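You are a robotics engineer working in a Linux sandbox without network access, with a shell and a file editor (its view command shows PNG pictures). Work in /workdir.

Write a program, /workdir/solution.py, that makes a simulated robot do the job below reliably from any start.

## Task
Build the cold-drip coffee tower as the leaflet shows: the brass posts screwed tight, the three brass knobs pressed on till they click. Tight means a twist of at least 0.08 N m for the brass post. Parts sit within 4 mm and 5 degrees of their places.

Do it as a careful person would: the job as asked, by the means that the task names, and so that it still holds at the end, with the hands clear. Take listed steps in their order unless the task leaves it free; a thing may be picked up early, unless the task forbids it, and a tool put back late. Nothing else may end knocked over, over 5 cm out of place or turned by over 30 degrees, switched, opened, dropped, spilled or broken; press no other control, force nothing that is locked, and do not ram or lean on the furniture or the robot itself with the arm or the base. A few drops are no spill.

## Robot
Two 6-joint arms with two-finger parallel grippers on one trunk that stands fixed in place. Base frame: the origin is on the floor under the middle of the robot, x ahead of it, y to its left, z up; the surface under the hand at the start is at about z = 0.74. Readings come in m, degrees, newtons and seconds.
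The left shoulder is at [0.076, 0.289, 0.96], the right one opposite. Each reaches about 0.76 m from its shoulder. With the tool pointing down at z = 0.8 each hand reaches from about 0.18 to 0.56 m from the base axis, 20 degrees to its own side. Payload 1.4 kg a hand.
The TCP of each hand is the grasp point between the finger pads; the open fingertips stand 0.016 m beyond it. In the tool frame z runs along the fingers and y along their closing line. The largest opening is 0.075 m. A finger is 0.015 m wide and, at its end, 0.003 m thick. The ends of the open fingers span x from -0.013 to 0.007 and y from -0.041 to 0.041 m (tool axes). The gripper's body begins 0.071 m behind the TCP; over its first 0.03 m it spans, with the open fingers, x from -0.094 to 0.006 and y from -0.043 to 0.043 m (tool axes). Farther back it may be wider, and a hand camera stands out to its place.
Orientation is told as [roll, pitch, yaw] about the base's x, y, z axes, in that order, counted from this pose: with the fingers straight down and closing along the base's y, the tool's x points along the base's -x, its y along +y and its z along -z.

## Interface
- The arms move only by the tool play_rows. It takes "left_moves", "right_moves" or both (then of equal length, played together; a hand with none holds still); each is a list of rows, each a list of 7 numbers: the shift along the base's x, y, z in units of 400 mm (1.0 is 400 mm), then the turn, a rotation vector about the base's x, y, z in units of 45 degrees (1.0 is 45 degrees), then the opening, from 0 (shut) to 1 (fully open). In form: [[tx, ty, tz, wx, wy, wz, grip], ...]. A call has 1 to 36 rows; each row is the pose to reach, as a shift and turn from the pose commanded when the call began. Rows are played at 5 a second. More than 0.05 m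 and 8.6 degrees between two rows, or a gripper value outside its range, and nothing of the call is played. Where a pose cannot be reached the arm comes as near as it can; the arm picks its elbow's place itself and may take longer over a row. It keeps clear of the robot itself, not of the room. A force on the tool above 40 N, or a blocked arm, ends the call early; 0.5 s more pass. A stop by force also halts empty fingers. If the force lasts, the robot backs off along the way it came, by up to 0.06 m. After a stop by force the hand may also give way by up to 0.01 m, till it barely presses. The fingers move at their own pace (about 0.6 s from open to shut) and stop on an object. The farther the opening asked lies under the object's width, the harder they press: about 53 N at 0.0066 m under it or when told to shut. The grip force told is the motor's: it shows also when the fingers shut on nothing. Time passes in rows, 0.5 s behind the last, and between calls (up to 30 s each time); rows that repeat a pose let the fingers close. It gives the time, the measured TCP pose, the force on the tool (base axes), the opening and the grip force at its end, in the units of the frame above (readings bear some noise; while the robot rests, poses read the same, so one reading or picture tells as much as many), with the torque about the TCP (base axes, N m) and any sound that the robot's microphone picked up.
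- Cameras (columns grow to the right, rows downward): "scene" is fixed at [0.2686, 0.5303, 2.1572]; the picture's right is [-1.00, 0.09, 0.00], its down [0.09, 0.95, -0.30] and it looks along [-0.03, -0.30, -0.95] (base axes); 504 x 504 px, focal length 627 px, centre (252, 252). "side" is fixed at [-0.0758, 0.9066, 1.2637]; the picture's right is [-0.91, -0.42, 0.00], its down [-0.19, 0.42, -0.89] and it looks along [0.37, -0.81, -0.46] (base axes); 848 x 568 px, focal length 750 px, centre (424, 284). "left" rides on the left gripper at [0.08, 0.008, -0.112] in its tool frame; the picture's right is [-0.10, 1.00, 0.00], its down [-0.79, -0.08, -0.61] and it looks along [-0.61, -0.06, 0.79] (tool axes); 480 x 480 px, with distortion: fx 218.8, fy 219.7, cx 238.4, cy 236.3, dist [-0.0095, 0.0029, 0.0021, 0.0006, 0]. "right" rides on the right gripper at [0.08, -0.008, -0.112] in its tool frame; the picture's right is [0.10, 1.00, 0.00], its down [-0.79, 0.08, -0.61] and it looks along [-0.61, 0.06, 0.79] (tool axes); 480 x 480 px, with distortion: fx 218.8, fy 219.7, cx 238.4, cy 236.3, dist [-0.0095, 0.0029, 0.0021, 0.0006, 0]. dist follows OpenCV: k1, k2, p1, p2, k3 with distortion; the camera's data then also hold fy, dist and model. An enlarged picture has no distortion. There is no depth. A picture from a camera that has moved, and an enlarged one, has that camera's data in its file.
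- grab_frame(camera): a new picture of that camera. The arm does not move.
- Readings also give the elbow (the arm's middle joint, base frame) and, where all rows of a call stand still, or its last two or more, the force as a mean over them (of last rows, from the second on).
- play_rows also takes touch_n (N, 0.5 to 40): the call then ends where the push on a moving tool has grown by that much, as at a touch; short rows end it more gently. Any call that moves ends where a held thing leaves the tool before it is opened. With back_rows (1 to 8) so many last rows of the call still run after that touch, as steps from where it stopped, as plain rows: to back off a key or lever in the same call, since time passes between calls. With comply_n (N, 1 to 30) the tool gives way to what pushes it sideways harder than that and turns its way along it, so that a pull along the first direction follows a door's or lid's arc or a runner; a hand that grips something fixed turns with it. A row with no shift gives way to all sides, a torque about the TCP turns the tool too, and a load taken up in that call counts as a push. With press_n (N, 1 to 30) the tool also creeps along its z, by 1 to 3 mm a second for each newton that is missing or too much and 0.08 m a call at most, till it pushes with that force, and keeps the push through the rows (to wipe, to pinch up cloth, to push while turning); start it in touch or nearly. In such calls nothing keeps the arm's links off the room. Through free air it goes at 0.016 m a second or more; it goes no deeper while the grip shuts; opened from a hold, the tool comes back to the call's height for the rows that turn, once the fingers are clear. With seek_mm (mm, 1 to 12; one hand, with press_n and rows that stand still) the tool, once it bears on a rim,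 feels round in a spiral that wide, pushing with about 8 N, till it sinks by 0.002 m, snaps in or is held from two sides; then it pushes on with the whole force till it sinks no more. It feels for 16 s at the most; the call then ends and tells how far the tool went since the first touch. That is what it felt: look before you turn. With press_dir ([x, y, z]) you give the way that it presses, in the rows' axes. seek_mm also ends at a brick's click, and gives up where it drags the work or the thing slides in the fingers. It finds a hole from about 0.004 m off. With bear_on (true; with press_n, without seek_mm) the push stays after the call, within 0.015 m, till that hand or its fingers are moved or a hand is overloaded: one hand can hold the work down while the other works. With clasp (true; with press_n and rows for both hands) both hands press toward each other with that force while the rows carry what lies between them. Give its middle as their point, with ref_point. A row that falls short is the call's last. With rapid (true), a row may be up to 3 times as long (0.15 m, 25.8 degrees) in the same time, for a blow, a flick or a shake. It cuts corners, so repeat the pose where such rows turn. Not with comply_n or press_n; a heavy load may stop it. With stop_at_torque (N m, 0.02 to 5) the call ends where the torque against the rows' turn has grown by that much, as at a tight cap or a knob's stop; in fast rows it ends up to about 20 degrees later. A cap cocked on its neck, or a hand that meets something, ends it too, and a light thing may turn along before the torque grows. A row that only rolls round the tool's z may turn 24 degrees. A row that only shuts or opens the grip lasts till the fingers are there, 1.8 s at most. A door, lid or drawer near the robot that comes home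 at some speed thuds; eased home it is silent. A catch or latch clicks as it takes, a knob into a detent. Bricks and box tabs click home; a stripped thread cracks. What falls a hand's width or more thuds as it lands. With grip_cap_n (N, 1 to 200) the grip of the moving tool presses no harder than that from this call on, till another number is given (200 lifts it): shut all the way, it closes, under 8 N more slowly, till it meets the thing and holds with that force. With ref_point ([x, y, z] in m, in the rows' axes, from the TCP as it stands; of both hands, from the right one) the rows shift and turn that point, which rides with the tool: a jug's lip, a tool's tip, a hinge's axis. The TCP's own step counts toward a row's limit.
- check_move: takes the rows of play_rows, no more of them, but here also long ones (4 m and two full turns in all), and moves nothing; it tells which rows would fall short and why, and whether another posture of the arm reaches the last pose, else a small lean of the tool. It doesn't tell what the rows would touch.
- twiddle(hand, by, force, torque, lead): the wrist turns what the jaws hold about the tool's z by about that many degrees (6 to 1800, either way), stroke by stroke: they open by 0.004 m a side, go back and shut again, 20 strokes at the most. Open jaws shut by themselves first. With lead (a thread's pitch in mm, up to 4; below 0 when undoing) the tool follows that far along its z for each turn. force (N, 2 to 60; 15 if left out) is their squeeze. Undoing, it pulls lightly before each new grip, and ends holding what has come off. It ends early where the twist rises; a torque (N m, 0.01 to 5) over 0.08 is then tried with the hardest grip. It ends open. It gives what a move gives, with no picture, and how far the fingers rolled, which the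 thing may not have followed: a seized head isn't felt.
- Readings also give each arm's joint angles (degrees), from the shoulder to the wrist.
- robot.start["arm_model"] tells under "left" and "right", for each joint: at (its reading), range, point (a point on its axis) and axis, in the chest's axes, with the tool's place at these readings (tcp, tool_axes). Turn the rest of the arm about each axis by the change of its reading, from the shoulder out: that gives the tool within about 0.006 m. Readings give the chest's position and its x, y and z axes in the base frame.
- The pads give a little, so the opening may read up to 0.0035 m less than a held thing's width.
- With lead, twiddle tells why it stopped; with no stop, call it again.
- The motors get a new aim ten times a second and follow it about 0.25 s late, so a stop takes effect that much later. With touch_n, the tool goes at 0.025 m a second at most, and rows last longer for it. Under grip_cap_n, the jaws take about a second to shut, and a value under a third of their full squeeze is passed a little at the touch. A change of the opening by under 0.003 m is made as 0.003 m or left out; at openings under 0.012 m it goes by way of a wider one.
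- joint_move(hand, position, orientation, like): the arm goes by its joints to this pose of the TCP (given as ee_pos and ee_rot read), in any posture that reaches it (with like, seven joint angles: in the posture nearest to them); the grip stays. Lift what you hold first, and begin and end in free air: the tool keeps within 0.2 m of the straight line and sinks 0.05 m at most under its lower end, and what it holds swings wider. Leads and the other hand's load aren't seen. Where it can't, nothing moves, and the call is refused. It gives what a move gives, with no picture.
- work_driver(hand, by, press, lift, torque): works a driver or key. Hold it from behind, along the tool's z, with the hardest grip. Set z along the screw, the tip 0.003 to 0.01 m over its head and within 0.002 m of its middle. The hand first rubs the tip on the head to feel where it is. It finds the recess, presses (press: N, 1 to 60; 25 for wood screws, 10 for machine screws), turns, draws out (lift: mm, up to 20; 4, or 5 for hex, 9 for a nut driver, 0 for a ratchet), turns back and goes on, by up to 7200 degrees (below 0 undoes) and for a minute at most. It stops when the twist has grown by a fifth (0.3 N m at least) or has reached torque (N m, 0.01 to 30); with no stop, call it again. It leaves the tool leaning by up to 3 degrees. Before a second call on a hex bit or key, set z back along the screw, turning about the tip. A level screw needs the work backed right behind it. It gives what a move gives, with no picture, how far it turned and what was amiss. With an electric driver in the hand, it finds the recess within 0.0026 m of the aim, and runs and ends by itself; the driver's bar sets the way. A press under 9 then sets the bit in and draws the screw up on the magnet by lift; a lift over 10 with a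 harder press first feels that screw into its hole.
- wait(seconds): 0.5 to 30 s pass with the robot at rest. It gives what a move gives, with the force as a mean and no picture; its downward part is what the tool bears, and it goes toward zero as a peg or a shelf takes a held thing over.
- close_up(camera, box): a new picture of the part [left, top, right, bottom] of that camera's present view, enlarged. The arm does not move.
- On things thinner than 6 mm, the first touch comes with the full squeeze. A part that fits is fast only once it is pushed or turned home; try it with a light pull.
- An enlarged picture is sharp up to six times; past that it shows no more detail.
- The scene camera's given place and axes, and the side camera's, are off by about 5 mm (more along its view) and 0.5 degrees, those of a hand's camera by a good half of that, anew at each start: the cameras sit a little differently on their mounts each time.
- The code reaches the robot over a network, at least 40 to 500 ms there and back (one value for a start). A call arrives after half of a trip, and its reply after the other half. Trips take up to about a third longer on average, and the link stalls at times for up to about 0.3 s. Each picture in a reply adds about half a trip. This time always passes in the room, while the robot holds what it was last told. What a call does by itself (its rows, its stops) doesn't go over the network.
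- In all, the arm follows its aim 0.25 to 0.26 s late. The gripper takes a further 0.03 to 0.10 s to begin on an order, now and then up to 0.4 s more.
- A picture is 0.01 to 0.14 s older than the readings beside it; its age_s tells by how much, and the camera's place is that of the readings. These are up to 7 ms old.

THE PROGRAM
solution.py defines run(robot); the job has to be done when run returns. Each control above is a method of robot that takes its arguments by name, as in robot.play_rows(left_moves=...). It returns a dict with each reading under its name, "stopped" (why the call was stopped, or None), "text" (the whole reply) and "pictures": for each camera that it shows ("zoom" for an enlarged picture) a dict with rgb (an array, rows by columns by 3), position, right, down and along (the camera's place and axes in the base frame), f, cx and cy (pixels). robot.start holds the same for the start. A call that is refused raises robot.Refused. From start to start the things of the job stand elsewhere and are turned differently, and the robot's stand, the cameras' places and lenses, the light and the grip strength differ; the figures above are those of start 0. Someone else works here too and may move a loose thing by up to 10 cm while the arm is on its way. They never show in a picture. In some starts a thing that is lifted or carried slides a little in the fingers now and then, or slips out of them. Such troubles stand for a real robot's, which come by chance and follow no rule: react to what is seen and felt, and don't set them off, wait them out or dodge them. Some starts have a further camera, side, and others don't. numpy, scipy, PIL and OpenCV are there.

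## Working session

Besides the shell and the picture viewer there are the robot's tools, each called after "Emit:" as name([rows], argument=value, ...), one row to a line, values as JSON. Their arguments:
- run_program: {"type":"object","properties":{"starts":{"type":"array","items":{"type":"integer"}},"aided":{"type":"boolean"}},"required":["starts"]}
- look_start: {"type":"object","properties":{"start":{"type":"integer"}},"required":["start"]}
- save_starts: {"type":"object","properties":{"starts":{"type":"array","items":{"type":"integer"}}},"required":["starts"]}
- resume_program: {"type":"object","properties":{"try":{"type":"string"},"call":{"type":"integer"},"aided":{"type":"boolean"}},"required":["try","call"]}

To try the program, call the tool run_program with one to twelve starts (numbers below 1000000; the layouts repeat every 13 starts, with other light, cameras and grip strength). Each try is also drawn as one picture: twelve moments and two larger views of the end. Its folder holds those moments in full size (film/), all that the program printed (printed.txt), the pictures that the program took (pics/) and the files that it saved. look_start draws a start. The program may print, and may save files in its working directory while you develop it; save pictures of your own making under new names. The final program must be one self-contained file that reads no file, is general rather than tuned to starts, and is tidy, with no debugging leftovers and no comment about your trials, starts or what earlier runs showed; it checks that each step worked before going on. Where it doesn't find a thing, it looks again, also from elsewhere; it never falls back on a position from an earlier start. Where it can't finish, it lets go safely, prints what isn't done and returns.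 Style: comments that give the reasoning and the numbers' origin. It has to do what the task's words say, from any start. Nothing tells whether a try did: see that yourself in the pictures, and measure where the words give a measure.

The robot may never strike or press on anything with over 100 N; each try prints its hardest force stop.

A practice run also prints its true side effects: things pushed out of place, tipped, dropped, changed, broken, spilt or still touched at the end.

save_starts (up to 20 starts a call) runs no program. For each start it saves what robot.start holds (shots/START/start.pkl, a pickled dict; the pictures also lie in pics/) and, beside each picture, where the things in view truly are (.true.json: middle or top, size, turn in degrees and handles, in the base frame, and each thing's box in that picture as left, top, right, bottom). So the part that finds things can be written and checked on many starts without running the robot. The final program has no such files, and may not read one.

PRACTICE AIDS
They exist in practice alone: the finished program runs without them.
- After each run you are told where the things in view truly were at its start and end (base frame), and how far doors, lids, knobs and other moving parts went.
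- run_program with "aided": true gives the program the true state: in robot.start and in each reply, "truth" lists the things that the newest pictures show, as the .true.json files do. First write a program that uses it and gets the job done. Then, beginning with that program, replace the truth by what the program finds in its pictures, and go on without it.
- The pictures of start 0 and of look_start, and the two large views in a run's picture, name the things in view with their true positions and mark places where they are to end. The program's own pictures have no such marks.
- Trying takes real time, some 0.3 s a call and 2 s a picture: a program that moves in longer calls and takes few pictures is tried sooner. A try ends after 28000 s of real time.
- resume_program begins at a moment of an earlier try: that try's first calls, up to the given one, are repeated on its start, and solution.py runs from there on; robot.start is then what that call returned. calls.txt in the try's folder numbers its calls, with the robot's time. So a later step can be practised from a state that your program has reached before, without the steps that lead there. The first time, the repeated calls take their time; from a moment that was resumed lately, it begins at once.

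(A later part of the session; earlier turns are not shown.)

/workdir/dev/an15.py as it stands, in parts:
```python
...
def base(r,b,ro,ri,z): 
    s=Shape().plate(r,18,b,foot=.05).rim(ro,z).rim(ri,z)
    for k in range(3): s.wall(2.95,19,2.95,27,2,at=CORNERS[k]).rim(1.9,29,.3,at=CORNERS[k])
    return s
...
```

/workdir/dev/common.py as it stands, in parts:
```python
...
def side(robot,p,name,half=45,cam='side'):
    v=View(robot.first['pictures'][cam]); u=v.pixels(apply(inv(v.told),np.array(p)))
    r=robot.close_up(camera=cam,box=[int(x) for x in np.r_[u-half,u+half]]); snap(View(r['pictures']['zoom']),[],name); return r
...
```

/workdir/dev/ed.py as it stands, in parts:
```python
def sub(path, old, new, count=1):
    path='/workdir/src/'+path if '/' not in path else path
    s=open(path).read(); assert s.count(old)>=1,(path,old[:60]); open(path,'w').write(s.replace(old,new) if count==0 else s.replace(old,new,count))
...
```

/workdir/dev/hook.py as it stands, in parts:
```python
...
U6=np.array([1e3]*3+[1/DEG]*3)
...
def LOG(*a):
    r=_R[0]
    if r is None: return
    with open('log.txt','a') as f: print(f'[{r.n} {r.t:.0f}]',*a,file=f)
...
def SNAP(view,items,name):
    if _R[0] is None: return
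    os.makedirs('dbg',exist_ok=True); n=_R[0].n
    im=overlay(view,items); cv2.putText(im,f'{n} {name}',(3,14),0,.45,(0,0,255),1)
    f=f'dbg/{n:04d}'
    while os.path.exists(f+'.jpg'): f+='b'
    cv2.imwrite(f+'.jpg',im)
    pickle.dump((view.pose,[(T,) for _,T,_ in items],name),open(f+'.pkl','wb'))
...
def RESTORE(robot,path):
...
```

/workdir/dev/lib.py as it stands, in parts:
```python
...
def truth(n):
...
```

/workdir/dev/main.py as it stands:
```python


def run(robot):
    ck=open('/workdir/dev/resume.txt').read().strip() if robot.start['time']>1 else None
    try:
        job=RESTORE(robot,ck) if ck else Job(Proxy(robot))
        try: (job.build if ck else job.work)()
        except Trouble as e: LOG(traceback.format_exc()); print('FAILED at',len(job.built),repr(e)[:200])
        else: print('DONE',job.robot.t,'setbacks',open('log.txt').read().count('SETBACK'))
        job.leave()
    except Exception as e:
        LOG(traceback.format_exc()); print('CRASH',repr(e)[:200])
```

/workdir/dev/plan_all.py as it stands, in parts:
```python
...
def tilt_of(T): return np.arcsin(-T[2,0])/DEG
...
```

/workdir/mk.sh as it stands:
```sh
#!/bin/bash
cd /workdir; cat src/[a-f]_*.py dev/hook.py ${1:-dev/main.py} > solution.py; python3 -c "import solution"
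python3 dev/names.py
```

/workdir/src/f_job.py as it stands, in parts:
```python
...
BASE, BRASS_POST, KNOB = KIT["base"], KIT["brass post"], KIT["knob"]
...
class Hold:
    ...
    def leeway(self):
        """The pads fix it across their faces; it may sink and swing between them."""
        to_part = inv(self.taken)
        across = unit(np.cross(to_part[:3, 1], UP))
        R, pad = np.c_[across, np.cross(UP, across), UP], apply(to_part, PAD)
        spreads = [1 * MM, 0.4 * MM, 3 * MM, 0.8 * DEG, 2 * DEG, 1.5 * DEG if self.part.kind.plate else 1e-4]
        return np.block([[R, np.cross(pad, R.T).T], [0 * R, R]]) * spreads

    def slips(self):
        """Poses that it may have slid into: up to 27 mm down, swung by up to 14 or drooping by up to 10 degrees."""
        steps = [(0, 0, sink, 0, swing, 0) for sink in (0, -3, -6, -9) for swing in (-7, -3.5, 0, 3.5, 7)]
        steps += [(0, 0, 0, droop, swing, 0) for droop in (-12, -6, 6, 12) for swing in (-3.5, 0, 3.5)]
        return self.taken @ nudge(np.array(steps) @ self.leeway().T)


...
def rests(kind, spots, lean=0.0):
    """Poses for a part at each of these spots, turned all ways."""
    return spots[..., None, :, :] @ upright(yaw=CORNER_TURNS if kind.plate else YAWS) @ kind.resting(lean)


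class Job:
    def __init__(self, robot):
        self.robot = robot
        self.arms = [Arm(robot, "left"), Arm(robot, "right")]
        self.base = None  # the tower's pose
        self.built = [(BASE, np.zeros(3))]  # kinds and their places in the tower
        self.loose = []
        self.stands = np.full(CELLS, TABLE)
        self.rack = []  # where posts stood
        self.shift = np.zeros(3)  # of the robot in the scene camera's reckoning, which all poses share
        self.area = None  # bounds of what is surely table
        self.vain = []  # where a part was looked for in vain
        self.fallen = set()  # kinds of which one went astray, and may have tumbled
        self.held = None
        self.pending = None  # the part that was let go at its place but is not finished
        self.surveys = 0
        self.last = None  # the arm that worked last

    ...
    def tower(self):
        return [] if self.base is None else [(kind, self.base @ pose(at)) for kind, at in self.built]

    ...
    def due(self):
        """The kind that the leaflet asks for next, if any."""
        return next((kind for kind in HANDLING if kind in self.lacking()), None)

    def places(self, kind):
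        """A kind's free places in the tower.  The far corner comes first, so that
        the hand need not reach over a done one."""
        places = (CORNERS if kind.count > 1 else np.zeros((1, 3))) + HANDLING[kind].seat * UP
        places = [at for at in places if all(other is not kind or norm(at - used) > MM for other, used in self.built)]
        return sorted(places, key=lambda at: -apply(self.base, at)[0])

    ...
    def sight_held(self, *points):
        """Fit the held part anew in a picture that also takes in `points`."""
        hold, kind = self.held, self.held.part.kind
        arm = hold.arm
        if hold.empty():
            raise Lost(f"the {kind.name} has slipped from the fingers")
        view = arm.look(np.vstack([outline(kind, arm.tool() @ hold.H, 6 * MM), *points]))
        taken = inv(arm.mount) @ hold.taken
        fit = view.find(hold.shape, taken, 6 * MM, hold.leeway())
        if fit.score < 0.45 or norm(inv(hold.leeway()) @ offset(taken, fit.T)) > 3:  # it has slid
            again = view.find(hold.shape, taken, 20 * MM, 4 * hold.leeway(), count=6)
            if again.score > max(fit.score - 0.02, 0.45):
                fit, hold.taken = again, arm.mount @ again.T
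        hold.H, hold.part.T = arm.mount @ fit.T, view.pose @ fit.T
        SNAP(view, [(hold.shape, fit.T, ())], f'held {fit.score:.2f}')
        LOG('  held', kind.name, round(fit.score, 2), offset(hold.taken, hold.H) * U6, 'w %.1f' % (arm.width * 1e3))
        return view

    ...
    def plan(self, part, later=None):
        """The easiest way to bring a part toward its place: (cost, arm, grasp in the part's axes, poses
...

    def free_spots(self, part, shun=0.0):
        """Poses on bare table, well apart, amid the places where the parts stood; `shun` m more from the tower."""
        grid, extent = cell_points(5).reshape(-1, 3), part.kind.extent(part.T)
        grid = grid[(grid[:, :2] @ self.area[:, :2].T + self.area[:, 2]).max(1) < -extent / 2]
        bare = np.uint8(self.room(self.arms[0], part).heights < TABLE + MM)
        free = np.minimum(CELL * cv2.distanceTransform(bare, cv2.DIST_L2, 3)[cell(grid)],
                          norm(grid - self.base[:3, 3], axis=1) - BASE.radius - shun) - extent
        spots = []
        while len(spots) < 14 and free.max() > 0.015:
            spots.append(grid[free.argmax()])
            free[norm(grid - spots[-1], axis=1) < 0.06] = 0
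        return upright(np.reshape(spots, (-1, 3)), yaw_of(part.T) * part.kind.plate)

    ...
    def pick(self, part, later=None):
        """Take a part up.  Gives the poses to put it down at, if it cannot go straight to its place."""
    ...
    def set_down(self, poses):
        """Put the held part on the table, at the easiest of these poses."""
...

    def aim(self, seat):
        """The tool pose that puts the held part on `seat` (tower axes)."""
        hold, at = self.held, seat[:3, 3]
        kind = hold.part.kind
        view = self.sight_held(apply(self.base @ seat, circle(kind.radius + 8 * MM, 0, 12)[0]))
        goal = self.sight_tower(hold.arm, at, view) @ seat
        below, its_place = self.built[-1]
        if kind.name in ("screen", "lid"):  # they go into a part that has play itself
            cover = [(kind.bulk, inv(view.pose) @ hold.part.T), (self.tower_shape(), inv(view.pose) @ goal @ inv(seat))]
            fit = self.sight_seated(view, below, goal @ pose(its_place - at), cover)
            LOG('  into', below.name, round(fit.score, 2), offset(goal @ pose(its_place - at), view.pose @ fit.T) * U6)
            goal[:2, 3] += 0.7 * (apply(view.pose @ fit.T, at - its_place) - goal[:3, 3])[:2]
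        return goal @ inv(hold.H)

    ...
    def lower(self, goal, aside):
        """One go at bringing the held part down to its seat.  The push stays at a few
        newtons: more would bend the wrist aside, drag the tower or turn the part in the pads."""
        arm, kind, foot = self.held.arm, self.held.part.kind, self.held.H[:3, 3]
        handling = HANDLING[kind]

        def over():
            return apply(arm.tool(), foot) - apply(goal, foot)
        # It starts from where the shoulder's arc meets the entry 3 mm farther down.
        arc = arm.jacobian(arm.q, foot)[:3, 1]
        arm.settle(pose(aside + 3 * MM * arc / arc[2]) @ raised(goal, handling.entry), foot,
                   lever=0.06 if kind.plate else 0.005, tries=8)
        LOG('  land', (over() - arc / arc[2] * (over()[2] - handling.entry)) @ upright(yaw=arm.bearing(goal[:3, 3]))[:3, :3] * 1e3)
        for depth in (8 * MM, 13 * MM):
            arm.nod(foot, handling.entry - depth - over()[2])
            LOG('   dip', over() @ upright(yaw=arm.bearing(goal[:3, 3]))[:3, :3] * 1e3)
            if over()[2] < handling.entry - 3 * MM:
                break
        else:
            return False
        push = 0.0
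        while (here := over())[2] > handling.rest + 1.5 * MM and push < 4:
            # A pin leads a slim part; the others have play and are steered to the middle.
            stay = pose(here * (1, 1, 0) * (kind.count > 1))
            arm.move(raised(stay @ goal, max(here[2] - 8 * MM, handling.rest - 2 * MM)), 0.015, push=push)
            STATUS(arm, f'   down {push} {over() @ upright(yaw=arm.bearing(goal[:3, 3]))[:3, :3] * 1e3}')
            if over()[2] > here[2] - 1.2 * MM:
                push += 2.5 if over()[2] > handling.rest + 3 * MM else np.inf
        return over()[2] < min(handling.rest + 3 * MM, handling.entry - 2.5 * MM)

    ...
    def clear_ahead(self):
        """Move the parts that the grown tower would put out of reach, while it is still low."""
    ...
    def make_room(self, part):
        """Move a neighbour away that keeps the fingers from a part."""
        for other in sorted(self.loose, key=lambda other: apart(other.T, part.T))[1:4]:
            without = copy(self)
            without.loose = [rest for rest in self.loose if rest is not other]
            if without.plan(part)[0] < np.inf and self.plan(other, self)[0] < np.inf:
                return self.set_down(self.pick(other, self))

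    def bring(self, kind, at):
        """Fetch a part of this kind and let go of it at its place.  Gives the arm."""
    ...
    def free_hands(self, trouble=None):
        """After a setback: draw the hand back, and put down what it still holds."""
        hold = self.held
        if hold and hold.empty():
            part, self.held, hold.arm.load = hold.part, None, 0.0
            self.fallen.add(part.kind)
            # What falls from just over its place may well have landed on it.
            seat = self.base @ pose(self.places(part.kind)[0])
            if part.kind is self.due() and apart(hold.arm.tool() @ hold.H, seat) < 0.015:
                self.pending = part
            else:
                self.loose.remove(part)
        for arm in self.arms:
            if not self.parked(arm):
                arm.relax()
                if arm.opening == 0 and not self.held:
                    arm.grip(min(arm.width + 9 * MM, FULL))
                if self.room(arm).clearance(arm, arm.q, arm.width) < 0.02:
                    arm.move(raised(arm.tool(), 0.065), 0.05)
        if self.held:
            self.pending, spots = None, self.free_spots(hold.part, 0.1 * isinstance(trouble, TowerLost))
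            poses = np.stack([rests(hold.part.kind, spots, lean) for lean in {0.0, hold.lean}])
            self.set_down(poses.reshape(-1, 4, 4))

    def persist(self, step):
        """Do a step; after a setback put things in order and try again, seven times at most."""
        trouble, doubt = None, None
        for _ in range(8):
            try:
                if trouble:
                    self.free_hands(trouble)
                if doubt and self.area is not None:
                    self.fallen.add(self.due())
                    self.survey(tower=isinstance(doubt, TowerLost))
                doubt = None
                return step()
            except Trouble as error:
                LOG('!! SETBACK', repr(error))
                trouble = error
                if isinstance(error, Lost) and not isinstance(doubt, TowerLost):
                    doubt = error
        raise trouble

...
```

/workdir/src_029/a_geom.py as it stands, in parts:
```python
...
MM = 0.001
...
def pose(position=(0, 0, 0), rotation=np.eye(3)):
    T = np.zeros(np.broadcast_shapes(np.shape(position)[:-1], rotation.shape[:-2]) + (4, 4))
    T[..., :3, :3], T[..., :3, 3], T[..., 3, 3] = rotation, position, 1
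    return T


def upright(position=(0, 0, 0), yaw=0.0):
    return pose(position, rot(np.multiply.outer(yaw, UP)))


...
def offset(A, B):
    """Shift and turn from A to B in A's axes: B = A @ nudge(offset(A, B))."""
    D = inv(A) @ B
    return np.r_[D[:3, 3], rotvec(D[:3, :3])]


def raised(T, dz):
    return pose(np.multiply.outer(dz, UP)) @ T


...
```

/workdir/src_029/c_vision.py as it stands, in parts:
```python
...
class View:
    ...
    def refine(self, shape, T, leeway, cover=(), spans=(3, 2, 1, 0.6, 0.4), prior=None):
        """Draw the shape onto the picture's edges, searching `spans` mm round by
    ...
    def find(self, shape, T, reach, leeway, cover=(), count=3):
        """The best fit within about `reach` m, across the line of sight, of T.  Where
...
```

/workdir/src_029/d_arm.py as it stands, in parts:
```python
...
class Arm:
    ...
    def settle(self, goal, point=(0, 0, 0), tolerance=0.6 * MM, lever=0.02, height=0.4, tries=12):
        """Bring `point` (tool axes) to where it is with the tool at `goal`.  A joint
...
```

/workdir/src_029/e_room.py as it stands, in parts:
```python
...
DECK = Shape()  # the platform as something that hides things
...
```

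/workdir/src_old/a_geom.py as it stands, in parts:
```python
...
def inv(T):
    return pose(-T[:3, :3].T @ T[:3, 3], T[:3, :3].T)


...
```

```bash
cd /workdir; python3 - <<'E'
exec(open('dev/ed.py').read())
sub('f_job.py','''        taken = inv(arm.mount) @ hold.taken
        fit = view.find(hold.shape, taken, 6 * MM, hold.leeway())
        if fit.score < 0.45 or norm(inv(hold.leeway()) @ offset(taken, fit.T)) > 3:  # it has slid
            again = view.find(hold.shape, taken, 20 * MM, 4 * hold.leeway(), count=6)
            if again.score > max(fit.score - 0.02, 0.45):
                fit, hold.taken = again, arm.mount @ again.T
        hold.H, hold.part.T = arm.mount @ fit.T, view.pose @ fit.T
        SNAP(view, [(hold.shape, fit.T, ())], f'held {fit.score:.2f}')
''','''        taken, leeway = inv(arm.mount) @ hold.taken, hold.leeway()
        cover = [(DECK, inv(view.pose) @ pose(self.shift))]
        fit = view.find(hold.shape, taken, 6 * MM, leeway, cover)
        if fit.score < 0.45 or norm(inv(leeway) @ offset(taken, fit.T)) > 3:  # it has slid a little
            again = view.find(hold.shape, taken, 20 * MM, 4 * leeway, cover, count=6)
            if again.score > max(fit.score - 0.02, 0.45):
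                fit, hold.taken = again, arm.mount @ again.T
        if fit.score < 0.6:  # or far; a chance match among so many may win by up to 0.1
            again = max((view.refine(hold.shape, inv(arm.mount) @ H, 2 * leeway, cover) for H in hold.slips()),
                        key=lambda other: other.score)
            if again.score > fit.score + 0.14:
                LOG('!! SLID', round(fit.score, 2), round(again.score, 2), offset(fit.T, again.T) * U6)
                fit, hold.taken = again, arm.mount @ again.T
        hold.H, hold.part.T = arm.mount @ fit.T, view.pose @ fit.T
        SNAP(view, [(hold.shape, fit.T, cover)], f'held {fit.score:.2f}')
''')
sub('f_job.py','''        arm.settle(pose(aside + 3 * MM * arc / arc[2]) @ raised(goal, handling.entry), foot,
                   lever=0.06 if kind.plate else 0.005, tries=8)
''','''        start = pose(aside + 3 * MM * arc / arc[2]) @ raised(goal, handling.entry)
        if arm.settle(start, foot, lever=0.06 if kind.plate else 0.005, tries=8) > 4 * MM:
            LOG('!! in the way', over() * 1e3)
            return False  # something is in the way
''')
sub('f_job.py','''    def free_spots(self, part, shun=0.0):
        """Poses on bare table, well apart, amid the places where the parts stood; `shun` m more from the tower."""
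''','''    def free_spots(self, part, shunned=None):
        """Poses on bare table, well apart, amid the places where the parts stood, and far from a `shunned` pose."""
''')
sub('f_job.py','''                          norm(grid - self.base[:3, 3], axis=1) - BASE.radius - shun) - extent
        spots = []
''','''                          norm(grid - self.base[:3, 3], axis=1) - BASE.radius) - extent
        if shunned is not None:
            free *= norm((grid - shunned[:3, 3])[:, :2], axis=1) > 0.17 + extent
        spots = []
''')
sub('f_job.py','''    def aim(self, seat):''','''    def put_aside(self, shunned=None):
        """Put the held part down anywhere, upright or else as it rested."""
        hold, spots = self.held, self.free_spots(self.held.part, shunned)
        self.set_down(np.stack([rests(hold.part.kind, spots, lean) for lean in {0.0, hold.lean}]).reshape(-1, 4, 4))

    def aim(self, seat):''')
sub('f_job.py','''            self.pending, spots = None, self.free_spots(hold.part, 0.1 * isinstance(trouble, TowerLost))
            poses = np.stack([rests(hold.part.kind, spots, lean) for lean in {0.0, hold.lean}])
            self.set_down(poses.reshape(-1, 4, 4))
''','''            self.pending = None
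            self.put_aside(self.base if isinstance(trouble, TowerLost) else None)  # it may stand anywhere near
''')
sub('f_job.py','''                return self.set_down(self.pick(other, self))
''','''                self.pick(other, self)
                return self.put_aside(part.T)
''')
sub('f_job.py','try again, seven times at most."""\n        trouble, doubt = None, None\n        for _ in range(8):','try again, twelve times in all."""\n        trouble, doubt = None, None\n        for _ in range(12):')
E
cat src/e_room.py; grep -n "def nudge" -A8 src/a_geom.py
```

```text
# ---------------------------------------------------------------- free space

CELL, ORIGIN, CELLS = 2 * MM, np.array([-0.2, -0.8]), (560, 800)  # the map's grid
MARGINS = MM * np.array([0, 2, 4, 7, 10, 15, 22, 30])
PLATFORM = np.array([0.16, 0.435, 0.862])  # front, side and top of the robot's own, measured in pictures


def box(x, y, z, counts):
    """Points that fill a box given in mm."""
    return MM * np.stack(np.meshgrid(*map(np.linspace, *zip(x, y, z), counts)), -1).reshape(-1, 3)


def finger_points(opening):
    z = np.linspace(FINGER[0, 0] + 2.5 * MM, FINGER[-1, 0], 12)
    far, thick = (np.interp(-z, -FINGER[:, 0], FINGER[:, k]) for k in (1, 2))
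    return np.vstack([np.c_[6.2 * MM + share * (far - 6.2 * MM), side * (opening / 2 + layer * thick), z]
                      for side in (-1, 1) for share in np.linspace(0, 1, 5) for layer in (0, 1 - 0.5 * share)])


# The rest of the hand in tool axes, from the robot's data and from pictures:
# its body, the wrist behind it, and the camera with its stalk.
HAND = np.vstack([box((-94, 8), (-45, 45), (-70, -100), (10, 9, 2)), box((-74, -14), (-30, 30), (-120, -200), (2, 4, 4)),
                  apply(pose((0.088, 0, -0.122), rot((0, -0.65, 0))), box((-14, 14), (-24, 24), (-14, 14), (3, 5, 3))),
                  box((0, 60), (-8, 8), (-120, -120), (6, 2, 1))])
DECK = Shape()  # the platform as something that hides things
DECK.solids.append(solid(box((-200, 160), (-435, 435), (800, 862), (2, 2, 2))))
BALL = np.vstack([-UP, circle(1, 0, 8)[0], circle(0.7, -0.7, 6)[0]])  # lower half of a unit ball


def cell(points):
    index = np.rint((points[..., :2] - ORIGIN) / CELL).astype(int)
    return tuple(np.clip(index[..., k], 0, CELLS[k] - 1) for k in (0, 1))


def cell_points(stride=1):
    """The cells' middles on the table."""
    xy = ORIGIN + CELL * np.moveaxis(np.mgrid[:CELLS[0]:stride, :CELLS[1]:stride], 0, -1)
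    return np.dstack([xy, np.full(xy.shape[:2], TABLE)])


def disc(radius):
    return cv2.getStructuringElement(cv2.MORPH_ELLIPSE, (2 * round(radius / CELL) + 1,) * 2)


def stand_heights(cameras, places):
    """Heights of the leaflet stands: wide colourless areas behind the parts' places
    where no picture shows wood.  None rises faster than 4 in 1 or above 0.29 m."""
    grid = cell_points(2)
    wood, pale = np.zeros((2, *grid.shape[:2]), bool)
    for sights in cameras:
        table = table_tint([view for view, _ in sights])
        for view, _ in sights:
            points = apply(inv(view.pose), grid)
            u = view.pixels(points)
            tint, seen = tints(view.colours(u), table), view.contains(u) & (grid[..., 0] > 0.3)
            seen[seen] = view.uncovered(points[seen])
            wood |= seen & (likeness(tint, BARE) > 0.3)
            pale |= seen & (tint[..., 1] < -0.06) & (tint[..., 2] < -0.1)
    for x, y, _ in places:
        pale &= (grid[..., 0] > x) | (abs(grid[..., 1] - y) > 0.12)
    mask = cv2.medianBlur(cv2.resize(np.uint8(pale & ~wood), CELLS[::-1], interpolation=cv2.INTER_NEAREST), 7)
    _, labels, sizes, _ = cv2.connectedComponentsWithStats(mask)
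    mask &= sizes[labels, cv2.CC_STAT_WIDTH] > 0.16 / CELL  # wider than any part
    mask = np.maximum.accumulate(mask, axis=0)  # what lies behind them is avoided, too
    mask = cv2.morphologyEx(mask, cv2.MORPH_OPEN, disc(0.04))
    # The leaflet's drawings of wooden parts leave notches up to 0.22 m wide.
    mask = cv2.dilate(cv2.morphologyEx(mask, cv2.MORPH_CLOSE, np.ones((1, 131))), disc(4 * MM))
    return TABLE + np.minimum(4 * CELL * cv2.distanceTransform(mask, cv2.DIST_L2, 3), 0.29)


class Room:
    """How high things stand at each spot, and how far an arm keeps from them."""

    def __init__(self, ground, things):
        self.heights = heights = ground.astype(np.float32)
        grid = cell_points()
        for kind, T in things:
            reach = kind.radius + kind.height * np.sin(lean_of(T)) + CELL
            window = tuple(slice(a, b + 1) for a, b in zip(cell(T[:3, 3] - reach), cell(T[:3, 3] + reach)))
            for planes in kind.bulk.solids:
                planes = planes @ inv(T)
                rise = np.where(abs(planes[:, 2]) < 1e-6, 1e-6, planes[:, 2])
                z = (CELL / 4 - grid[window][..., :2] @ planes[:, :2].T - planes[:, 3]) / rise
                top, bottom = z[..., rise > 0].min(-1), z[..., rise < 0].max(-1)
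                heights[window] = np.maximum(heights[window], np.where(top > bottom, top, 0))
        self.grown = np.stack([cv2.dilate(heights, disc(margin)) for margin in MARGINS])

    def gap(self, points, support=0.0):
        """The widest margin that all points keep from what is higher than `support`;
        below 0 if one is inside something."""
        heights = self.grown[(slice(None), *cell(points))]
        above = np.where(heights > support + 2 * MM, points[..., 2] - heights, 1).min(-1)
        count = (np.moveaxis(above, 0, -1) > MARGINS).sum(-1)
        return np.where(count, MARGINS[count - 1], np.minimum(above[0], -MM))

    def clearance(self, arm, q, opening, support=0.0, load=np.zeros((0, 3))):
        """The gap for the arm at q; only the fingers may come close to `support`."""
        T, (_, axes, p) = arm.tool(q), arm.chain(q)
        motor = p[..., 4, :] + 0.02 * arm.axes[4].sum() * axes[..., 4, :]
        links = np.stack([motor, p[..., 3, :], (2 * p[..., 3, :] + p[..., 2, :]) / 3], -2)
        links = (links[..., None, :] + 0.05 * BALL).reshape(*q.shape[:-1], -1, 3)
        return np.minimum(self.gap(apply(T, finger_points(opening)), support),
                          self.gap(np.concatenate([apply(T, np.vstack([HAND, load])), links], -2)))

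    def ease(self, arm, tools, rise, opening, support):
        """The cost of working at these tool poses and up to `rise` above them:
        about 1 for an awkward pose, infinite for an impossible one."""
        q, slack = arm.solve(tools)
        slack = np.minimum(slack, arm.solve(raised(tools, rise))[1])
        cost, fit = np.full(slack.shape, np.inf), slack > 1.5 * DEG
        if fit.any():
            q = q[fit]
            gap = self.clearance(arm, q, opening, support)
            # The robot refuses poses at which the hand, as read, is within 10 to 20 mm of its platform.
            read = apply(arm.chain(q)[0], np.vstack([finger_points(opening), HAND]))
            near = np.maximum(0.022 - norm(np.maximum(abs(read) - PLATFORM, 0), axis=-1).min(-1), 0)
            cost[fit] = (np.where(gap > 0, (6 * MM / (abs(gap) + MM)) ** 2, np.inf) + (near / (5 * MM)) ** 2
                         + np.exp(1 - slack[fit] / (7 * DEG)) + 0.15 * norm((q - NEUTRAL)[:, 4:], axis=1) ** 2
                         + 8 * sum(abs(q - barred).max(-1) < 12 * DEG for barred in arm.barred))
        return cost

    def route(self, arm, goal, opening, load):
        """Joint angles to pass on the way to `goal`: the shortest way that keeps
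        30 mm clear, over poses above and behind both ends; else the clearest."""
        def gap(a, b):
            count = 3 + int(abs(b - a).max() / (1.5 * DEG))
            return self.clearance(arm, np.linspace(a, b, count), opening, load=load).min()

        def exits(q):
            T = arm.tool(q)
            inward = -heading(arm.bearing(T[:3, 3]))
            shifts = [dz * UP + dr * inward for dz in (0.03, 0.06, 0.1, 0.15, 0.22) for dr in (0, 0.05, 0.11, 0.2)]
            options, slack = arm.solve(pose(shifts) @ T)
            own = gap(q, q)
            options = [(o, gap(q, o)) for o in options[slack > 0]]
            # Leaving an end costs nothing as long as the way is no tighter than the end itself.
            return [(q, 1.0)] + [(o, 1.0 if g >= min(own, 15 * MM) else g) for o, g in options]

        ways = [(a, b, min(ga, gb)) for (a, ga), (b, gb) in product(exits(arm.q), exits(goal))]
        ways.sort(key=lambda way: norm(np.diff([arm.q, way[0], way[1], goal], axis=0), axis=1).sum())
        best, widest = None, -np.inf
        for a, b, ends in ways:
            if ends > widest and min(gap(a, a), gap(b, b)) > widest and (found := min(ends, gap(a, b))) > widest:
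                best, widest = [a, b, goal], found
        return best, widest
61:def nudge(d):
62-    """The pose for a shift d[:3] and a turn d[3:]."""
63-    return pose(d[..., :3], rot(d[..., 3:]))
64-
65-
66-def offset(A, B):
67-    """Shift and turn from A to B in A's axes: B = A @ nudge(offset(A, B))."""
68-    D = inv(A) @ B
69-    return np.r_[D[:3, 3], rotvec(D[:3, :3])]
```

```bash
cd /workdir; cat dev/an44.py; cat > dev/an72.py <<'E'
exec(open('/workdir/dev/lib.py').read())
for n in range(13):
    t=truth(n); print(n,' '.join('%s(%d,%d)'%(k[:2]+k.split()[-1][0],T[0,3]*1e3,T[1,3]*1e3) for k,T in sorted(t,key=lambda x:x[0])))
E
python3 dev/an72.py; cat runs/029*/log.txt | grep " land" | python3 -c "
import sys,re,numpy as np
v=np.array([[float(x) for x in re.findall(r'-?[\d.]+(?:e-?\d+)?',l.split('land')[1])] for l in sys.stdin]); print(len(v),np.sort(np.linalg.norm(v[:,:2],axis=1))[::-1][:25].round(1))"
```

```text
exec(open('/workdir/dev/plan_all.py').read().split("if __name__")[0])
for run in sys.argv[1:]:
    job=RESTORE(None,_g.glob(f'runs/{run}/ck01_*')[0]); out=[]; cur=[]; t0=time.time()
    LOG=lambda *a: a[0]=='  share' and out.append('sh%.2f'%a[1])
    def pick(part,later=None):
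        cur[:]=[part]; pl=job.plan(part,later); out.append(f'AHEAD {part.kind.name} {part.T[:2,3]} {pl[0]:.1f}'); return pl[3]
    def set_down(poses): cur[0].T=poses[0]; out.append(f'-> {poses[0][:2,3]}')
    job.pick,job.set_down=pick,set_down
    job.clear_ahead(); t1=time.time()
    while kind:=job.due():
        at=job.places(kind)[0]
        ps=[(job.plan(p),p) for p in job.loose if p.kind is kind]
        if ps:
            pl,p=min(ps,key=lambda x:x[0][0])
            if pl[0]<np.inf:
                ab=raised(p.T@pl[2],rise_of(kind,pl[2],p.T)); n=len(out); v=job.viewpoint(pl[1],p,ab)
                if len(out)>n: out[-1]+=kind.name[:2]+kind.name[-2:]+('' if v is ab else '>t%.0f'%tilt_of(v))
            job.loose.remove(p)
            (pl[0]>1.5) and out.append(f"{kind.name[:2]+kind.name[-2:]}:"+(f"{pl[1].side[0]}{tilt_of(pl[2]):.0f}/{pl[0]:.1f}{'' if pl[3] is None else 'STAGE'}" if pl[0]<np.inf else 'XXXX'))
        else: out.append('missing '+kind.name)
        job.built.append((kind,at))
    print(run[-2:],' '.join(out),'%.0fs+%.0fs'%(t1-t0,time.time()-t1),flush=True)
0 bab(321,-100) blp(188,302) blp(186,250) blp(185,198) brp(244,301) brp(242,249) brp(241,197) cac(236,-331) cuc(450,-286) das(368,184) knk(330,51) knk(187,-199) lil(333,-257) pas(297,431) scs(197,55) tat(406,-392)
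1 bab(408,52) blp(394,329) blp(389,277) blp(384,225) brp(450,323) brp(445,272) brp(440,220) cac(646,-49) cuc(553,-2) das(599,210) knk(658,-201) knk(577,-73) lil(551,-264) pas(621,388) scs(486,-355) tat(478,-152)
2 bab(447,-42) blp(346,254) blp(324,207) blp(302,160) brp(397,230) brp(375,183) brp(352,136) cac(340,-352) cuc(477,-201) das(551,190) knk(582,-65) knk(294,-86) lil(512,-378) pas(541,359) scs(344,-197) tat(574,-249)
3 bab(479,59) blp(421,315) blp(413,263) blp(404,212) brp(477,305) brp(468,254) brp(459,203) cac(627,11) cuc(486,-317) das(622,233) knk(498,-82) knk(355,-24) lil(370,-273) pas(614,460) scs(624,-161) tat(470,-182)
4 bab(412,-51) blp(385,211) blp(365,163) blp(345,115) brp(437,189) brp(417,141) brp(397,93) cac(579,-439) cuc(484,-190) das(590,129) knk(586,-27) knk(452,-436) lil(425,-291) pas(612,326) scs(612,-166) tat(544,-289)
5 bab(418,-52) blp(394,203) blp(393,151) blp(391,99) brp(450,201) brp(449,149) brp(447,97) cac(633,-234) cuc(485,-261) das(589,13) knk(370,-303) knk(607,-309) lil(452,-472) pas(563,259) scs(429,-345) tat(622,-457)
6 bab(386,-68) blp(267,240) blp(268,188) blp(270,136) brp(323,241) brp(324,189) brp(326,137) cac(553,-186) cuc(519,-290) das(414,192) knk(403,71) knk(435,-305) lil(325,-329) pas(480,347) scs(526,-8) tat(457,-414)
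7 bab(379,-145) blp(295,149) blp(300,97) blp(305,46) brp(350,155) brp(355,103) brp(360,51) cac(512,-108) cuc(274,-444) das(505,42) knk(351,-359) knk(329,-7) lil(546,-477) pas(512,217) scs(474,-387) tat(561,-212)
8 bab(482,-33) blp(413,307) blp(421,255) blp(430,204) brp(469,315) brp(477,264) brp(485,213) cac(652,-103) cuc(419,-228) das(594,147) knk(417,133) knk(452,-141) lil(575,-238) pas(603,381) scs(557,-163) tat(641,-330)
9 bab(522,-43) blp(401,305) blp(398,253) blp(396,202) brp(456,303) brp(454,251) brp(452,199) cac(602,-221) cuc(417,-239) das(557,171) knk(648,-14) knk(374,11) lil(482,-399) pas(551,344) scs(401,-47) tat(574,-310)
10 bab(487,107) blp(446,414) blp(441,362) blp(436,311) brp(502,409) brp(497,357) brp(492,305) cac(657,-70) cuc(613,70) das(666,231) knk(554,-244) knk(468,-200) lil(562,-137) pas(672,437) scs(463,-91) tat(464,-283)
11 bab(431,151) blp(340,398) blp(339,346) blp(339,294) brp(396,397) brp(395,345) brp(395,293) cac(401,24) cuc(595,10) das(550,332) knk(324,-33) knk(335,70) lil(431,-228) pas(538,553) scs(592,-86) tat(544,-212)
12 bab(436,-78) blp(316,195) blp(312,143) blp(309,91) brp(372,191) brp(368,139) brp(365,87) cac(421,-239) cuc(542,-253) das(495,102) knk(588,-110) knk(521,-326) lil(370,-340) pas(507,278) scs(565,-471) tat(334,-465)
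225 [27.2 26.1 25.8 25.3 24.7 24.7 24.  23.7 23.1 22.3 22.2 20.8  3.6  2.5
  2.1  2.   1.9  1.6  1.5  1.4  1.4  1.3  1.2  1.2  1.2]
```

```bash
cd /workdir; cat > dev/an73.py <<'E'
exec(open('/workdir/dev/plan_all.py').read().split("if __name__")[0])
cks={}
for f in sorted(_g.glob('runs/02[4-9]_start*/ck01_*')): cks[int(f.split('start')[1].split('/')[0])%13]=f
for seed in range(int(sys.argv[1]),int(sys.argv[2])):
    rng=np.random.default_rng(seed); lay=sorted(cks)[seed%len(cks)]
    job=RESTORE(None,cks[lay]); out=[]; cur=[]; t0=time.time()
    rounds=[p for p in job.loose if not p.kind.plate and 'post' not in p.kind.name]
    xy=[p.T[:2,3].copy() for p in rounds]
    for p,k in zip(rounds,rng.permutation(len(xy))): p.T[:2,3]=xy[k]+rng.uniform(-.01,.01,2)
    for p in job.loose:
        if p.kind.plate: p.T=p.T@upright(yaw=rng.uniform(0,6.28))
    job.base=job.base@upright(yaw=rng.uniform(0,6.28))
    LOG=lambda *a:None
    def pick(part,later=None):
        cur[:]=[part]; pl=job.plan(part,later); out.append(f'AHEAD {part.kind.name} {pl[0]:.1f}'); return pl[3]
    def set_down(poses): cur[0].T=poses[0]
    job.pick,job.set_down=pick,set_down
    job.clear_ahead(); t1=time.time()
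    while kind:=job.due():
        at=job.places(kind)[0]
        ps=[(job.plan(p),p) for p in job.loose if p.kind is kind]
        if ps:
            pl,p=min(ps,key=lambda x:x[0][0])
            job.loose.remove(p)
            (pl[0]>4.5) and out.append(f"{kind.name[:2]+kind.name[-2:]}{(p.T[:2,3]*1e3).astype(int)}:"+(f"{pl[1].side[0]}{tilt_of(pl[2]):.0f}/{pl[0]:.1f}{'' if pl[3] is None else 'STAGE'}" if pl[0]<np.inf else 'XXXX'))
        else: out.append('missing '+kind.name)
        job.built.append((kind,at))
    print(seed,lay,' '.join(out),'%.0fs'%(time.time()-t0),flush=True)
E
./mk.sh; (timeout 560 python3 dev/an73.py 0 26 > /tmp/o1 2>&1 &  timeout 560 python3 dev/an73.py 26 52 > /tmp/o2 2>&1; wait); cat /tmp/o1 /tmp/o2
```

```text
attr? fit any 1099
0 0  48s
1 1  33s
2 2 AHEAD cup 2.1 40s
3 3  31s
4 4  32s
5 5  35s
6 6  35s
7 7  34s
8 8  31s
9 9  31s
10 10  30s
11 11  32s
12 12  34s
13 0  46s
14 1  33s
15 2  32s
26 0  47s
27 1  32s
28 2  35s
29 3  30s
30 4  31s
31 5  33s
32 6  35s
33 7  34s
34 8  30s
35 9 AHEAD carafe 3.1 34s
36 10  31s
37 11  31s
38 12  33s
39 0  46s
40 1  31s
41 2  34s
```

```bash
cd /workdir; cat src/a_geom.py src/b_shapes.py
```

```text
from copy import copy
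from itertools import combinations, product

import cv2
import numpy as np
from numpy.linalg import inv, norm
from scipy.linalg import block_diag
from scipy.optimize import least_squares
from scipy.spatial import ConvexHull
from scipy.spatial.transform import Rotation

MM = 0.001
DEG = np.pi / 180
UP = np.array([0.0, 0.0, 1.0])
DOWN = np.diag([-1.0, 1.0, -1.0])  # tool axes at roll = pitch = yaw = 0
YAWS, CORNER_TURNS = DEG * np.arange(0, 360, 10), DEG * np.arange(0, 360, 120)
TABLE = 0.74  # given; the hands' calibration absorbs what is left over


class Trouble(Exception):
    """A step did not work out."""


class Lost(Trouble):
    """A part is not where it should be."""


class TowerLost(Lost):
    """The tower is not where it should be."""


# --------------------------------------------------------------------- poses
# Poses are 4 x 4 matrices; most helpers also take whole arrays of them.

def rot(vector):
    vector = np.asarray(vector, float)
    if vector.ndim == 1:
        return cv2.Rodrigues(vector)[0]
    return Rotation.from_rotvec(np.nan_to_num(vector).reshape(-1, 3)).as_matrix().reshape(*vector.shape, 3)


def rotvec(matrix):
    return Rotation.from_matrix(matrix).as_rotvec()


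def pose(position=(0, 0, 0), rotation=np.eye(3)):
    T = np.zeros(np.broadcast_shapes(np.shape(position)[:-1], rotation.shape[:-2]) + (4, 4))
    T[..., :3, :3], T[..., :3, 3], T[..., 3, 3] = rotation, position, 1
    return T


def upright(position=(0, 0, 0), yaw=0.0):
    return pose(position, rot(np.multiply.outer(yaw, UP)))


def apply(T, points):
    points = np.asarray(points, float)
    return points @ T[..., :3, :3].swapaxes(-1, -2) + (T[..., :3, 3] if points.ndim == 1 else T[..., None, :3, 3])


def nudge(d):
    """The pose for a shift d[:3] and a turn d[3:]."""
    return pose(d[..., :3], rot(d[..., 3:]))


def offset(A, B):
    """Shift and turn from A to B in A's axes: B = A @ nudge(offset(A, B))."""
    D = inv(A) @ B
    return np.r_[D[:3, 3], rotvec(D[:3, :3])]


def raised(T, dz):
    return pose(np.multiply.outer(dz, UP)) @ T


def turned(T, centre, yaw):
    """T turned about the plumb line through `centre`."""
    return upright(centre, yaw) @ pose(-centre) @ T


def yaw_of(T):
    return np.arctan2(T[1, 0] - T[0, 1], T[0, 0] + T[1, 1])


def lean_of(T):
    return np.arccos(np.clip(T[..., 2, 2], -1, 1))


def tumbled(T):
    return lean_of(T) > 45 * DEG


def levelled(T, z=None):
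    return upright((T[0, 3], T[1, 3], T[2, 3] if z is None else z), yaw_of(T))


def wrap(angle, period=2 * np.pi):
    return (angle + period / 2) % period - period / 2


def heading(yaw):
    return np.stack([np.cos(yaw), np.sin(yaw), 0 * yaw], -1)


def tool_pose(position, yaw, tilt):
    """Fingers pointing down and, by `tilt`, toward `yaw`; they close level."""
    return upright(position, yaw) @ pose(rotation=rot(np.multiply.outer(tilt, (0, -1, 0))) @ DOWN)


def unit(v):
    return v / (norm(v, axis=-1, keepdims=True) + 1e-12)


def apart(A, B):
    """Level distance between two poses."""
    return norm(A[:2, 3] - B[:2, 3])


def cross(a, b):
    return a[..., [1, 2, 0]] * b[..., [2, 0, 1]] - a[..., [2, 0, 1]] * b[..., [1, 2, 0]]

# -------------------------------------------------------------------- shapes
# All sizes are in mm and were measured on enlarged pictures of the kit.  A
# shape's origin is the middle of its underside.

CORNERS = 60 * MM * np.array([heading(a * DEG) for a in (0, 120, 240)])
BASE_TOP, BRASS_BODY, BLACK_BODY, SHELF = 18 * MM, 90 * MM, 72 * MM, 10 * MM
RACK_TOP = 14 * MM


def circle(r, z, count):
    """Points of a level circle and their tangents."""
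    a = (np.arange(count) + 0.5) * 2 * np.pi / count
    c, s = np.cos(a), np.sin(a)
    return np.c_[r * c, r * s, np.full(count, z)], np.c_[-s, c, 0 * a]


def segment(a, b, count):
    t = (np.arange(count)[:, None] + 0.5) / count
    return a + (b - a) * t, np.tile(unit(b - a), (count, 1))


def triangle(r):
    """Outline and outward normals of a plate whose corners have radius r."""
    points, normals = [], []
    for k in range(3):
        arc = np.array([heading((120 * k + a) * DEG) for a in np.linspace(-55, 55, 12)])
        side = np.tile(heading((120 * k + 60) * DEG), (30, 1))
        points += [CORNERS[k] + r * arc, segment(CORNERS[k], CORNERS[(k + 1) % 3], 30)[0] + r * side]
        normals += [arc, side]
    return np.vstack(points), np.vstack(normals)


def solid(points):
    """The bounding planes of a convex body."""
    return np.unique(ConvexHull(points).equations.round(7), axis=0)


class Shape:
    """The edges a thing shows in a picture and the solids that hide edges."""

    def __init__(self):
        self.lines, self.walls, self.plates, self.solids, self.glass = [], [], [], [], []

    def rim(self, r, z, weight=1.0, at=(0, 0, 0)):
        points, tangents = circle(r * MM, z * MM, int(np.clip(3 * r, 16, 72)))
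        self.lines.append((points + at, tangents, weight))
        return self

    def wall(self, r0, z0, r1, z1, weight=1.0, at=(0, 0, 0), opaque=True):
        """A cylinder or cone; its outline depends on where it is seen from."""
        r0, z0, r1, z1 = MM * np.array([r0, z0, r1, z1])
        if weight:
            self.walls.append((np.array(at, float), r0, z0, r1, z1, weight))
        body = solid(np.vstack([circle(r0, z0, 16)[0], circle(r1, z1, 16)[0]]) + at)
        (self.solids if opaque else self.glass).append(body)
        return self

    def plate(self, r, thickness, bevel, foot):
        """A triangular plate; `foot` weighs its lower edge, which a shadow may blur."""
        points, normals = triangle((r - bevel) * MM)
        low, high = bevel * MM, (thickness - bevel) * MM
        self.plates.append((points, normals, low, high, bevel * MM, foot))
        core = triangle((r - bevel / 2) * MM)[0][::3]
        self.solids.append(solid(np.vstack([core + low / 2 * UP, core + (high + low / 2) * UP])))
        return self

    def add(self, other, at):
        """Take in another shape, shifted to `at`."""
        self.lines += [(p + at, d, w) for p, d, w in other.lines]
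        self.walls += [(w[0] + at, *w[1:]) for w in other.walls]
        self.plates += [(p[0] + at, *p[1:]) for p in other.plates]
        self.solids += [np.c_[s[:, :3], s[:, 3] - s[:, :3] @ at] for s in other.solids]
        return self

    def edges(self, eye):
        """Points, tangents and weights of all edges as seen from `eye`."""
        found = [(p, d, np.full(len(p), w)) for p, d, w in self.lines]
        for at, r0, z0, r1, z1, weight in self.walls:
            e = eye - at
            cos = (r0 + (r1 - r0) / (z1 - z0) * (e[2] - z0)) / (np.hypot(e[0], e[1]) + 1e-9)
            for sign in (-1, 1) if abs(cos) < 0.98 else ():
                out = heading(np.arctan2(e[1], e[0]) + sign * np.arccos(cos))
                p, d = segment(at + r0 * out + z0 * UP, at + r1 * out + z1 * UP,
                               max(2, int((z1 - z0) / (2 * MM) + 0.25)))
                found.append((p, d, np.full(len(p), weight)))
        for points, normals, low, high, bevel, foot in self.plates:
            tangents = np.c_[-normals[:, 1], normals[:, 0], normals[:, 2]]
            for z, sign, weight in ((high, 1, 1.0), (low, -1, foot)):
                sight = eye - points - z * UP
                out, up = unit(np.c_[(sight * normals).sum(1), sight[:, 2]]).T
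                grazing = normals * abs(up)[:, None] + sign * abs(out)[:, None] * UP
                keep = sign * out * up < 0
                found.append(((points + z * UP + bevel * grazing)[keep], tangents[keep],
                              np.full(keep.sum(), weight)))
        return [np.concatenate(column) for column in zip(*found)]


def base_shape(studs=(0, 1, 2)):
    shape = Shape().plate(21.85, 18, 2, foot=0.05).rim(33.57, 22.95).rim(30, 22.95)
    for k in studs:
        shape.wall(2.95, 19, 2.95, 27, 2, at=CORNERS[k]).rim(1.9, 29, 0.3, at=CORNERS[k])
    return shape


def shelf_shape(hole):
    shape = Shape().plate(15, 10, 0.1, foot=0.3).rim(hole, 10)
    for corner in CORNERS:
        shape.rim(3.55, 10, at=corner)
    return shape


def post_shape(body, pin):
    return (Shape().wall(7.41, 0, 7.41, body).rim(7.46, 0).rim(7.5, body)
            .wall(2.96, body, 2.96, body + pin - 2).wall(2.96, body + pin - 2, 1.7, body + pin)
            .rim(1.7, body + pin, 0.3))


def knob_shape():
    return (Shape().rim(8.95, 0).wall(8.88, 0, 8.88, 13.7).wall(8.88, 13.7, 7.5, 17.1).wall(7.5, 17.1, 4, 19.6)
            .rim(7.5, 17.1, 0.5).rim(4, 19.6, 0.5))


def carafe_shape():
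    shape = Shape().wall(29, 2, 29, 46, 0.7, opaque=False).rim(28.5, 0.5, 0.3)
    return shape.wall(26.8, 50.3, 22.5, 63.3, 1.5).rim(26.8, 50.3).rim(22.5, 63.3).rim(22.9, 69, 0.5)


def cup_shape():
    shape = Shape().wall(28, 18, 28, 48, opaque=False).rim(28, 48).rim(26, 48, 0.5)
    shape.wall(25.6, 20, 25.6, 36, 0.5).rim(25.6, 36).rim(28, 18, 0.5)
    return shape.wall(22, 2, 22, 18, 0.5).rim(21, 0, 0.3)


def screen_shape():
    shape = Shape().wall(23.6, 0, 23.6, 2, 0).rim(23.6, 2).wall(4, 2, 4, 11, 0.5)
    return shape.wall(6.5, 11, 6.5, 20.5).rim(6.2, 20.7, 0.5).rim(6.5, 11, 0.5)


def tank_shape():
    shape = Shape().wall(29, 18, 29, 78, opaque=False).rim(29, 78).rim(27, 78, 0.5)
    return shape.rim(29, 18, 0.5).wall(17.2, 3, 17.2, 18, 0.5).rim(17.2, 3, 0.3)


def lid_shape():
    shape = Shape().wall(29, 7, 29, 11.6).rim(29, 7, 0.5).rim(28.7, 11.9).wall(24, 0, 26, 7, 0.3)
    return shape.rim(24, 0, 0.2).wall(6, 12, 6, 20, 0).wall(9, 20, 9, 29.3, 0.5).rim(8.7, 29.7, 0.5)


class Kind:
    """A kind of part: its shape, the cylinder round it, the colour that level rings (r, z) on it
    show, the leans at which it may rest when it has tumbled, and the colour it then has, if another."""

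    def __init__(self, name, shape, radius, height, colour, rings, count=1, leans=(), flank=None):
        self.name, self.shape, self.count, self.colour = name, shape, count, colour
        self.radius, self.height, self.leans = radius * MM, height * MM, DEG * np.array(leans)
        self.centre = pose(self.height / 2 * UP)
        self.hull = np.vstack([np.zeros(3), *(line[0] for line in shape.lines)])
        self.probes = np.vstack([circle(r * MM, z * MM, 16 // len(rings))[0] for r, z in rings])
        self.floor = TABLE + RACK_TOP * ("post" in name)  # what it stands on at the start
        self.plate = bool(shape.plates)
        self.period = 120 * DEG * self.plate  # the turn after which it looks the same
        self.bulk = Shape().wall(radius, 0, radius, height, 0) if shape.glass else shape
        self.side = side = copy(self)
        if flank:  # one cannot see through a vessel from the side
            side.colour, side.probes = flank, circle(self.radius / 2, self.height / 2, 16)[0]
            side.shape = copy(shape)
            side.shape.solids = shape.solids + shape.glass

    def look(self, T):
        """The kind as it shows at T."""
        return self.side if tumbled(T) else self

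    def resting(self, lean):
        """Its pose with its centre over the origin, its axis leaning toward x and its lowest point at 0."""
        T = pose(rotation=rot((0, lean, 0))) @ inv(self.centre)
        return raised(T, -apply(T, self.hull)[:, 2].min())

    def tumbles(self, yaws):
        """The poses other than upright in which it may rest, turned by these yaws."""
        return [upright(yaw=yaw) @ self.resting(lean)
                for lean in self.leans for yaw in (yaws if lean < np.pi else yaws[:1])]

    def extent(self, T):
        """How far it reaches from its centre, about, as seen from above."""
        return max(self.radius, self.height / 2 * np.sin(lean_of(T)))


# Colours as logarithms against the table's: brightness, red over green and
# green over blue; each with its spread under different lights.
DARK_WOOD, PALE_WOOD = ((-0.6, 0.08, -0.02), (0.3, 0.09, 0.18)), ((0.13, -0.04, 0), (0.2, 0.06, 0.1))
BRASS, BLACK = ((-0.45, 0.15, 1.3), (0.5, 0.15, 0.55)), ((-1.5, 0, 0.1), (0.55, 0.2, 0.35))
COFFEE, LEATHER = ((-1.03, 0.11, 0), (0.25, 0.1, 0.18)), ((-0.35, 0.05, 0.14), (0.22, 0.12, 0.2))
STEEL, BLUE = ((0.1, -0.22, -0.3), (0.45, 0.08, 0.12)), ((-0.49, -0.46, -0.36), (0.35, 0.18, 0.22))
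GLASS, DEEP_BLUE = ((-0.1, -0.21, -0.24), (0.45, 0.08, 0.09)), ((-0.45, -0.6, -0.47), (0.35, 0.2, 0.18))
BARE = (0, 0, 0), (0.4, 0.07, 0.12)

# The plainest to tell come first; what they cover is not searched again.
KIT = {kind.name: kind for kind in (
    Kind("base", base_shape(), 82, 29, DARK_WOOD, [(40, 18), (20, 18)]),
    Kind("dark shelf", shelf_shape(23), 75, 10, DARK_WOOD, [(36, 10)]),
    Kind("pale shelf", shelf_shape(18), 75, 10, PALE_WOOD, [(32, 10)]),
    Kind("tank", tank_shape(), 29, 78, BLUE, [(18, 35), (18, 60)], 1, (52, 90, 180), DEEP_BLUE),
    Kind("cup", cup_shape(), 28, 48, COFFEE, [(13, 36)], 1, (68, 90, 180), GLASS),
    Kind("lid", lid_shape(), 29, 30, DARK_WOOD, [(19, 12)], 1, (138,)),
    Kind("screen", screen_shape(), 24, 21, STEEL, [(16, 2)], 1, (132,)),
    Kind("brass post", post_shape(89.9, 22), 7.5, 112, BRASS, [(3, z) for z in (15, 38, 60, 82)], 3, (90,)),
    Kind("black post", post_shape(71.9, 18), 7.5, 90, BLACK, [(3, z) for z in (12, 30, 48, 65)], 3, (90,)),
    Kind("carafe", carafe_shape(), 29, 69, LEATHER, [(24.5, 56)], 1, (90, 180), GLASS),
    Kind("knob", knob_shape(), 9, 20, BRASS, [(4, 7), (4, 13)], 3, (90,)))}

# A finger in tool axes, as its camera shows it: at each z, the x of the pad's
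# far edge and the finger's thickness.  The near edge runs at x = 6.2.
FINGER = MM * np.array([(14.2, -5.75, 2.3), (6.2, -13.5, 4.0), (-6.8, -22.9, 6.0),
                        (-18.8, -30.3, 9.8), (-30.8, -38.0, 15.1), (-48.0, -58.0, 24.0), (-60.0, -94.0, 31.0)])


def finger_shape(width):
    shape = Shape()
    z, far, thick = FINGER[:-1].T
    for side in (-1, 1):
        inner = np.c_[far, np.full(len(z), side * width / 2), z]
        outer = np.c_[np.full(len(z), 6.2 * MM), side * (width / 2 + thick), z]
        tip = np.array([(4.5 * MM, side * (width / 2 + y * MM), 17.2 * MM) for y in (0.5, 2.5)])
        for line in (inner, outer):
            shape.lines += [(*segment(a, b, 5), 1.0) for a, b in zip(line[:4], line[1:5])]
        shape.lines.append((*segment(*tip, 3), 3.0))
        across = np.array([0, 1, 0])
        shape.solids.append(solid(np.vstack([tip, inner, outer, inner + (outer - inner) * across,
                                             outer + (inner - outer) * across])))
    body = [(x, y, z) for x in (-0.094, 0.008) for y in (-0.07, 0.07) for z in (-0.2, -0.052)]
    shape.solids.append(solid(np.array(body)))
    return shape
```

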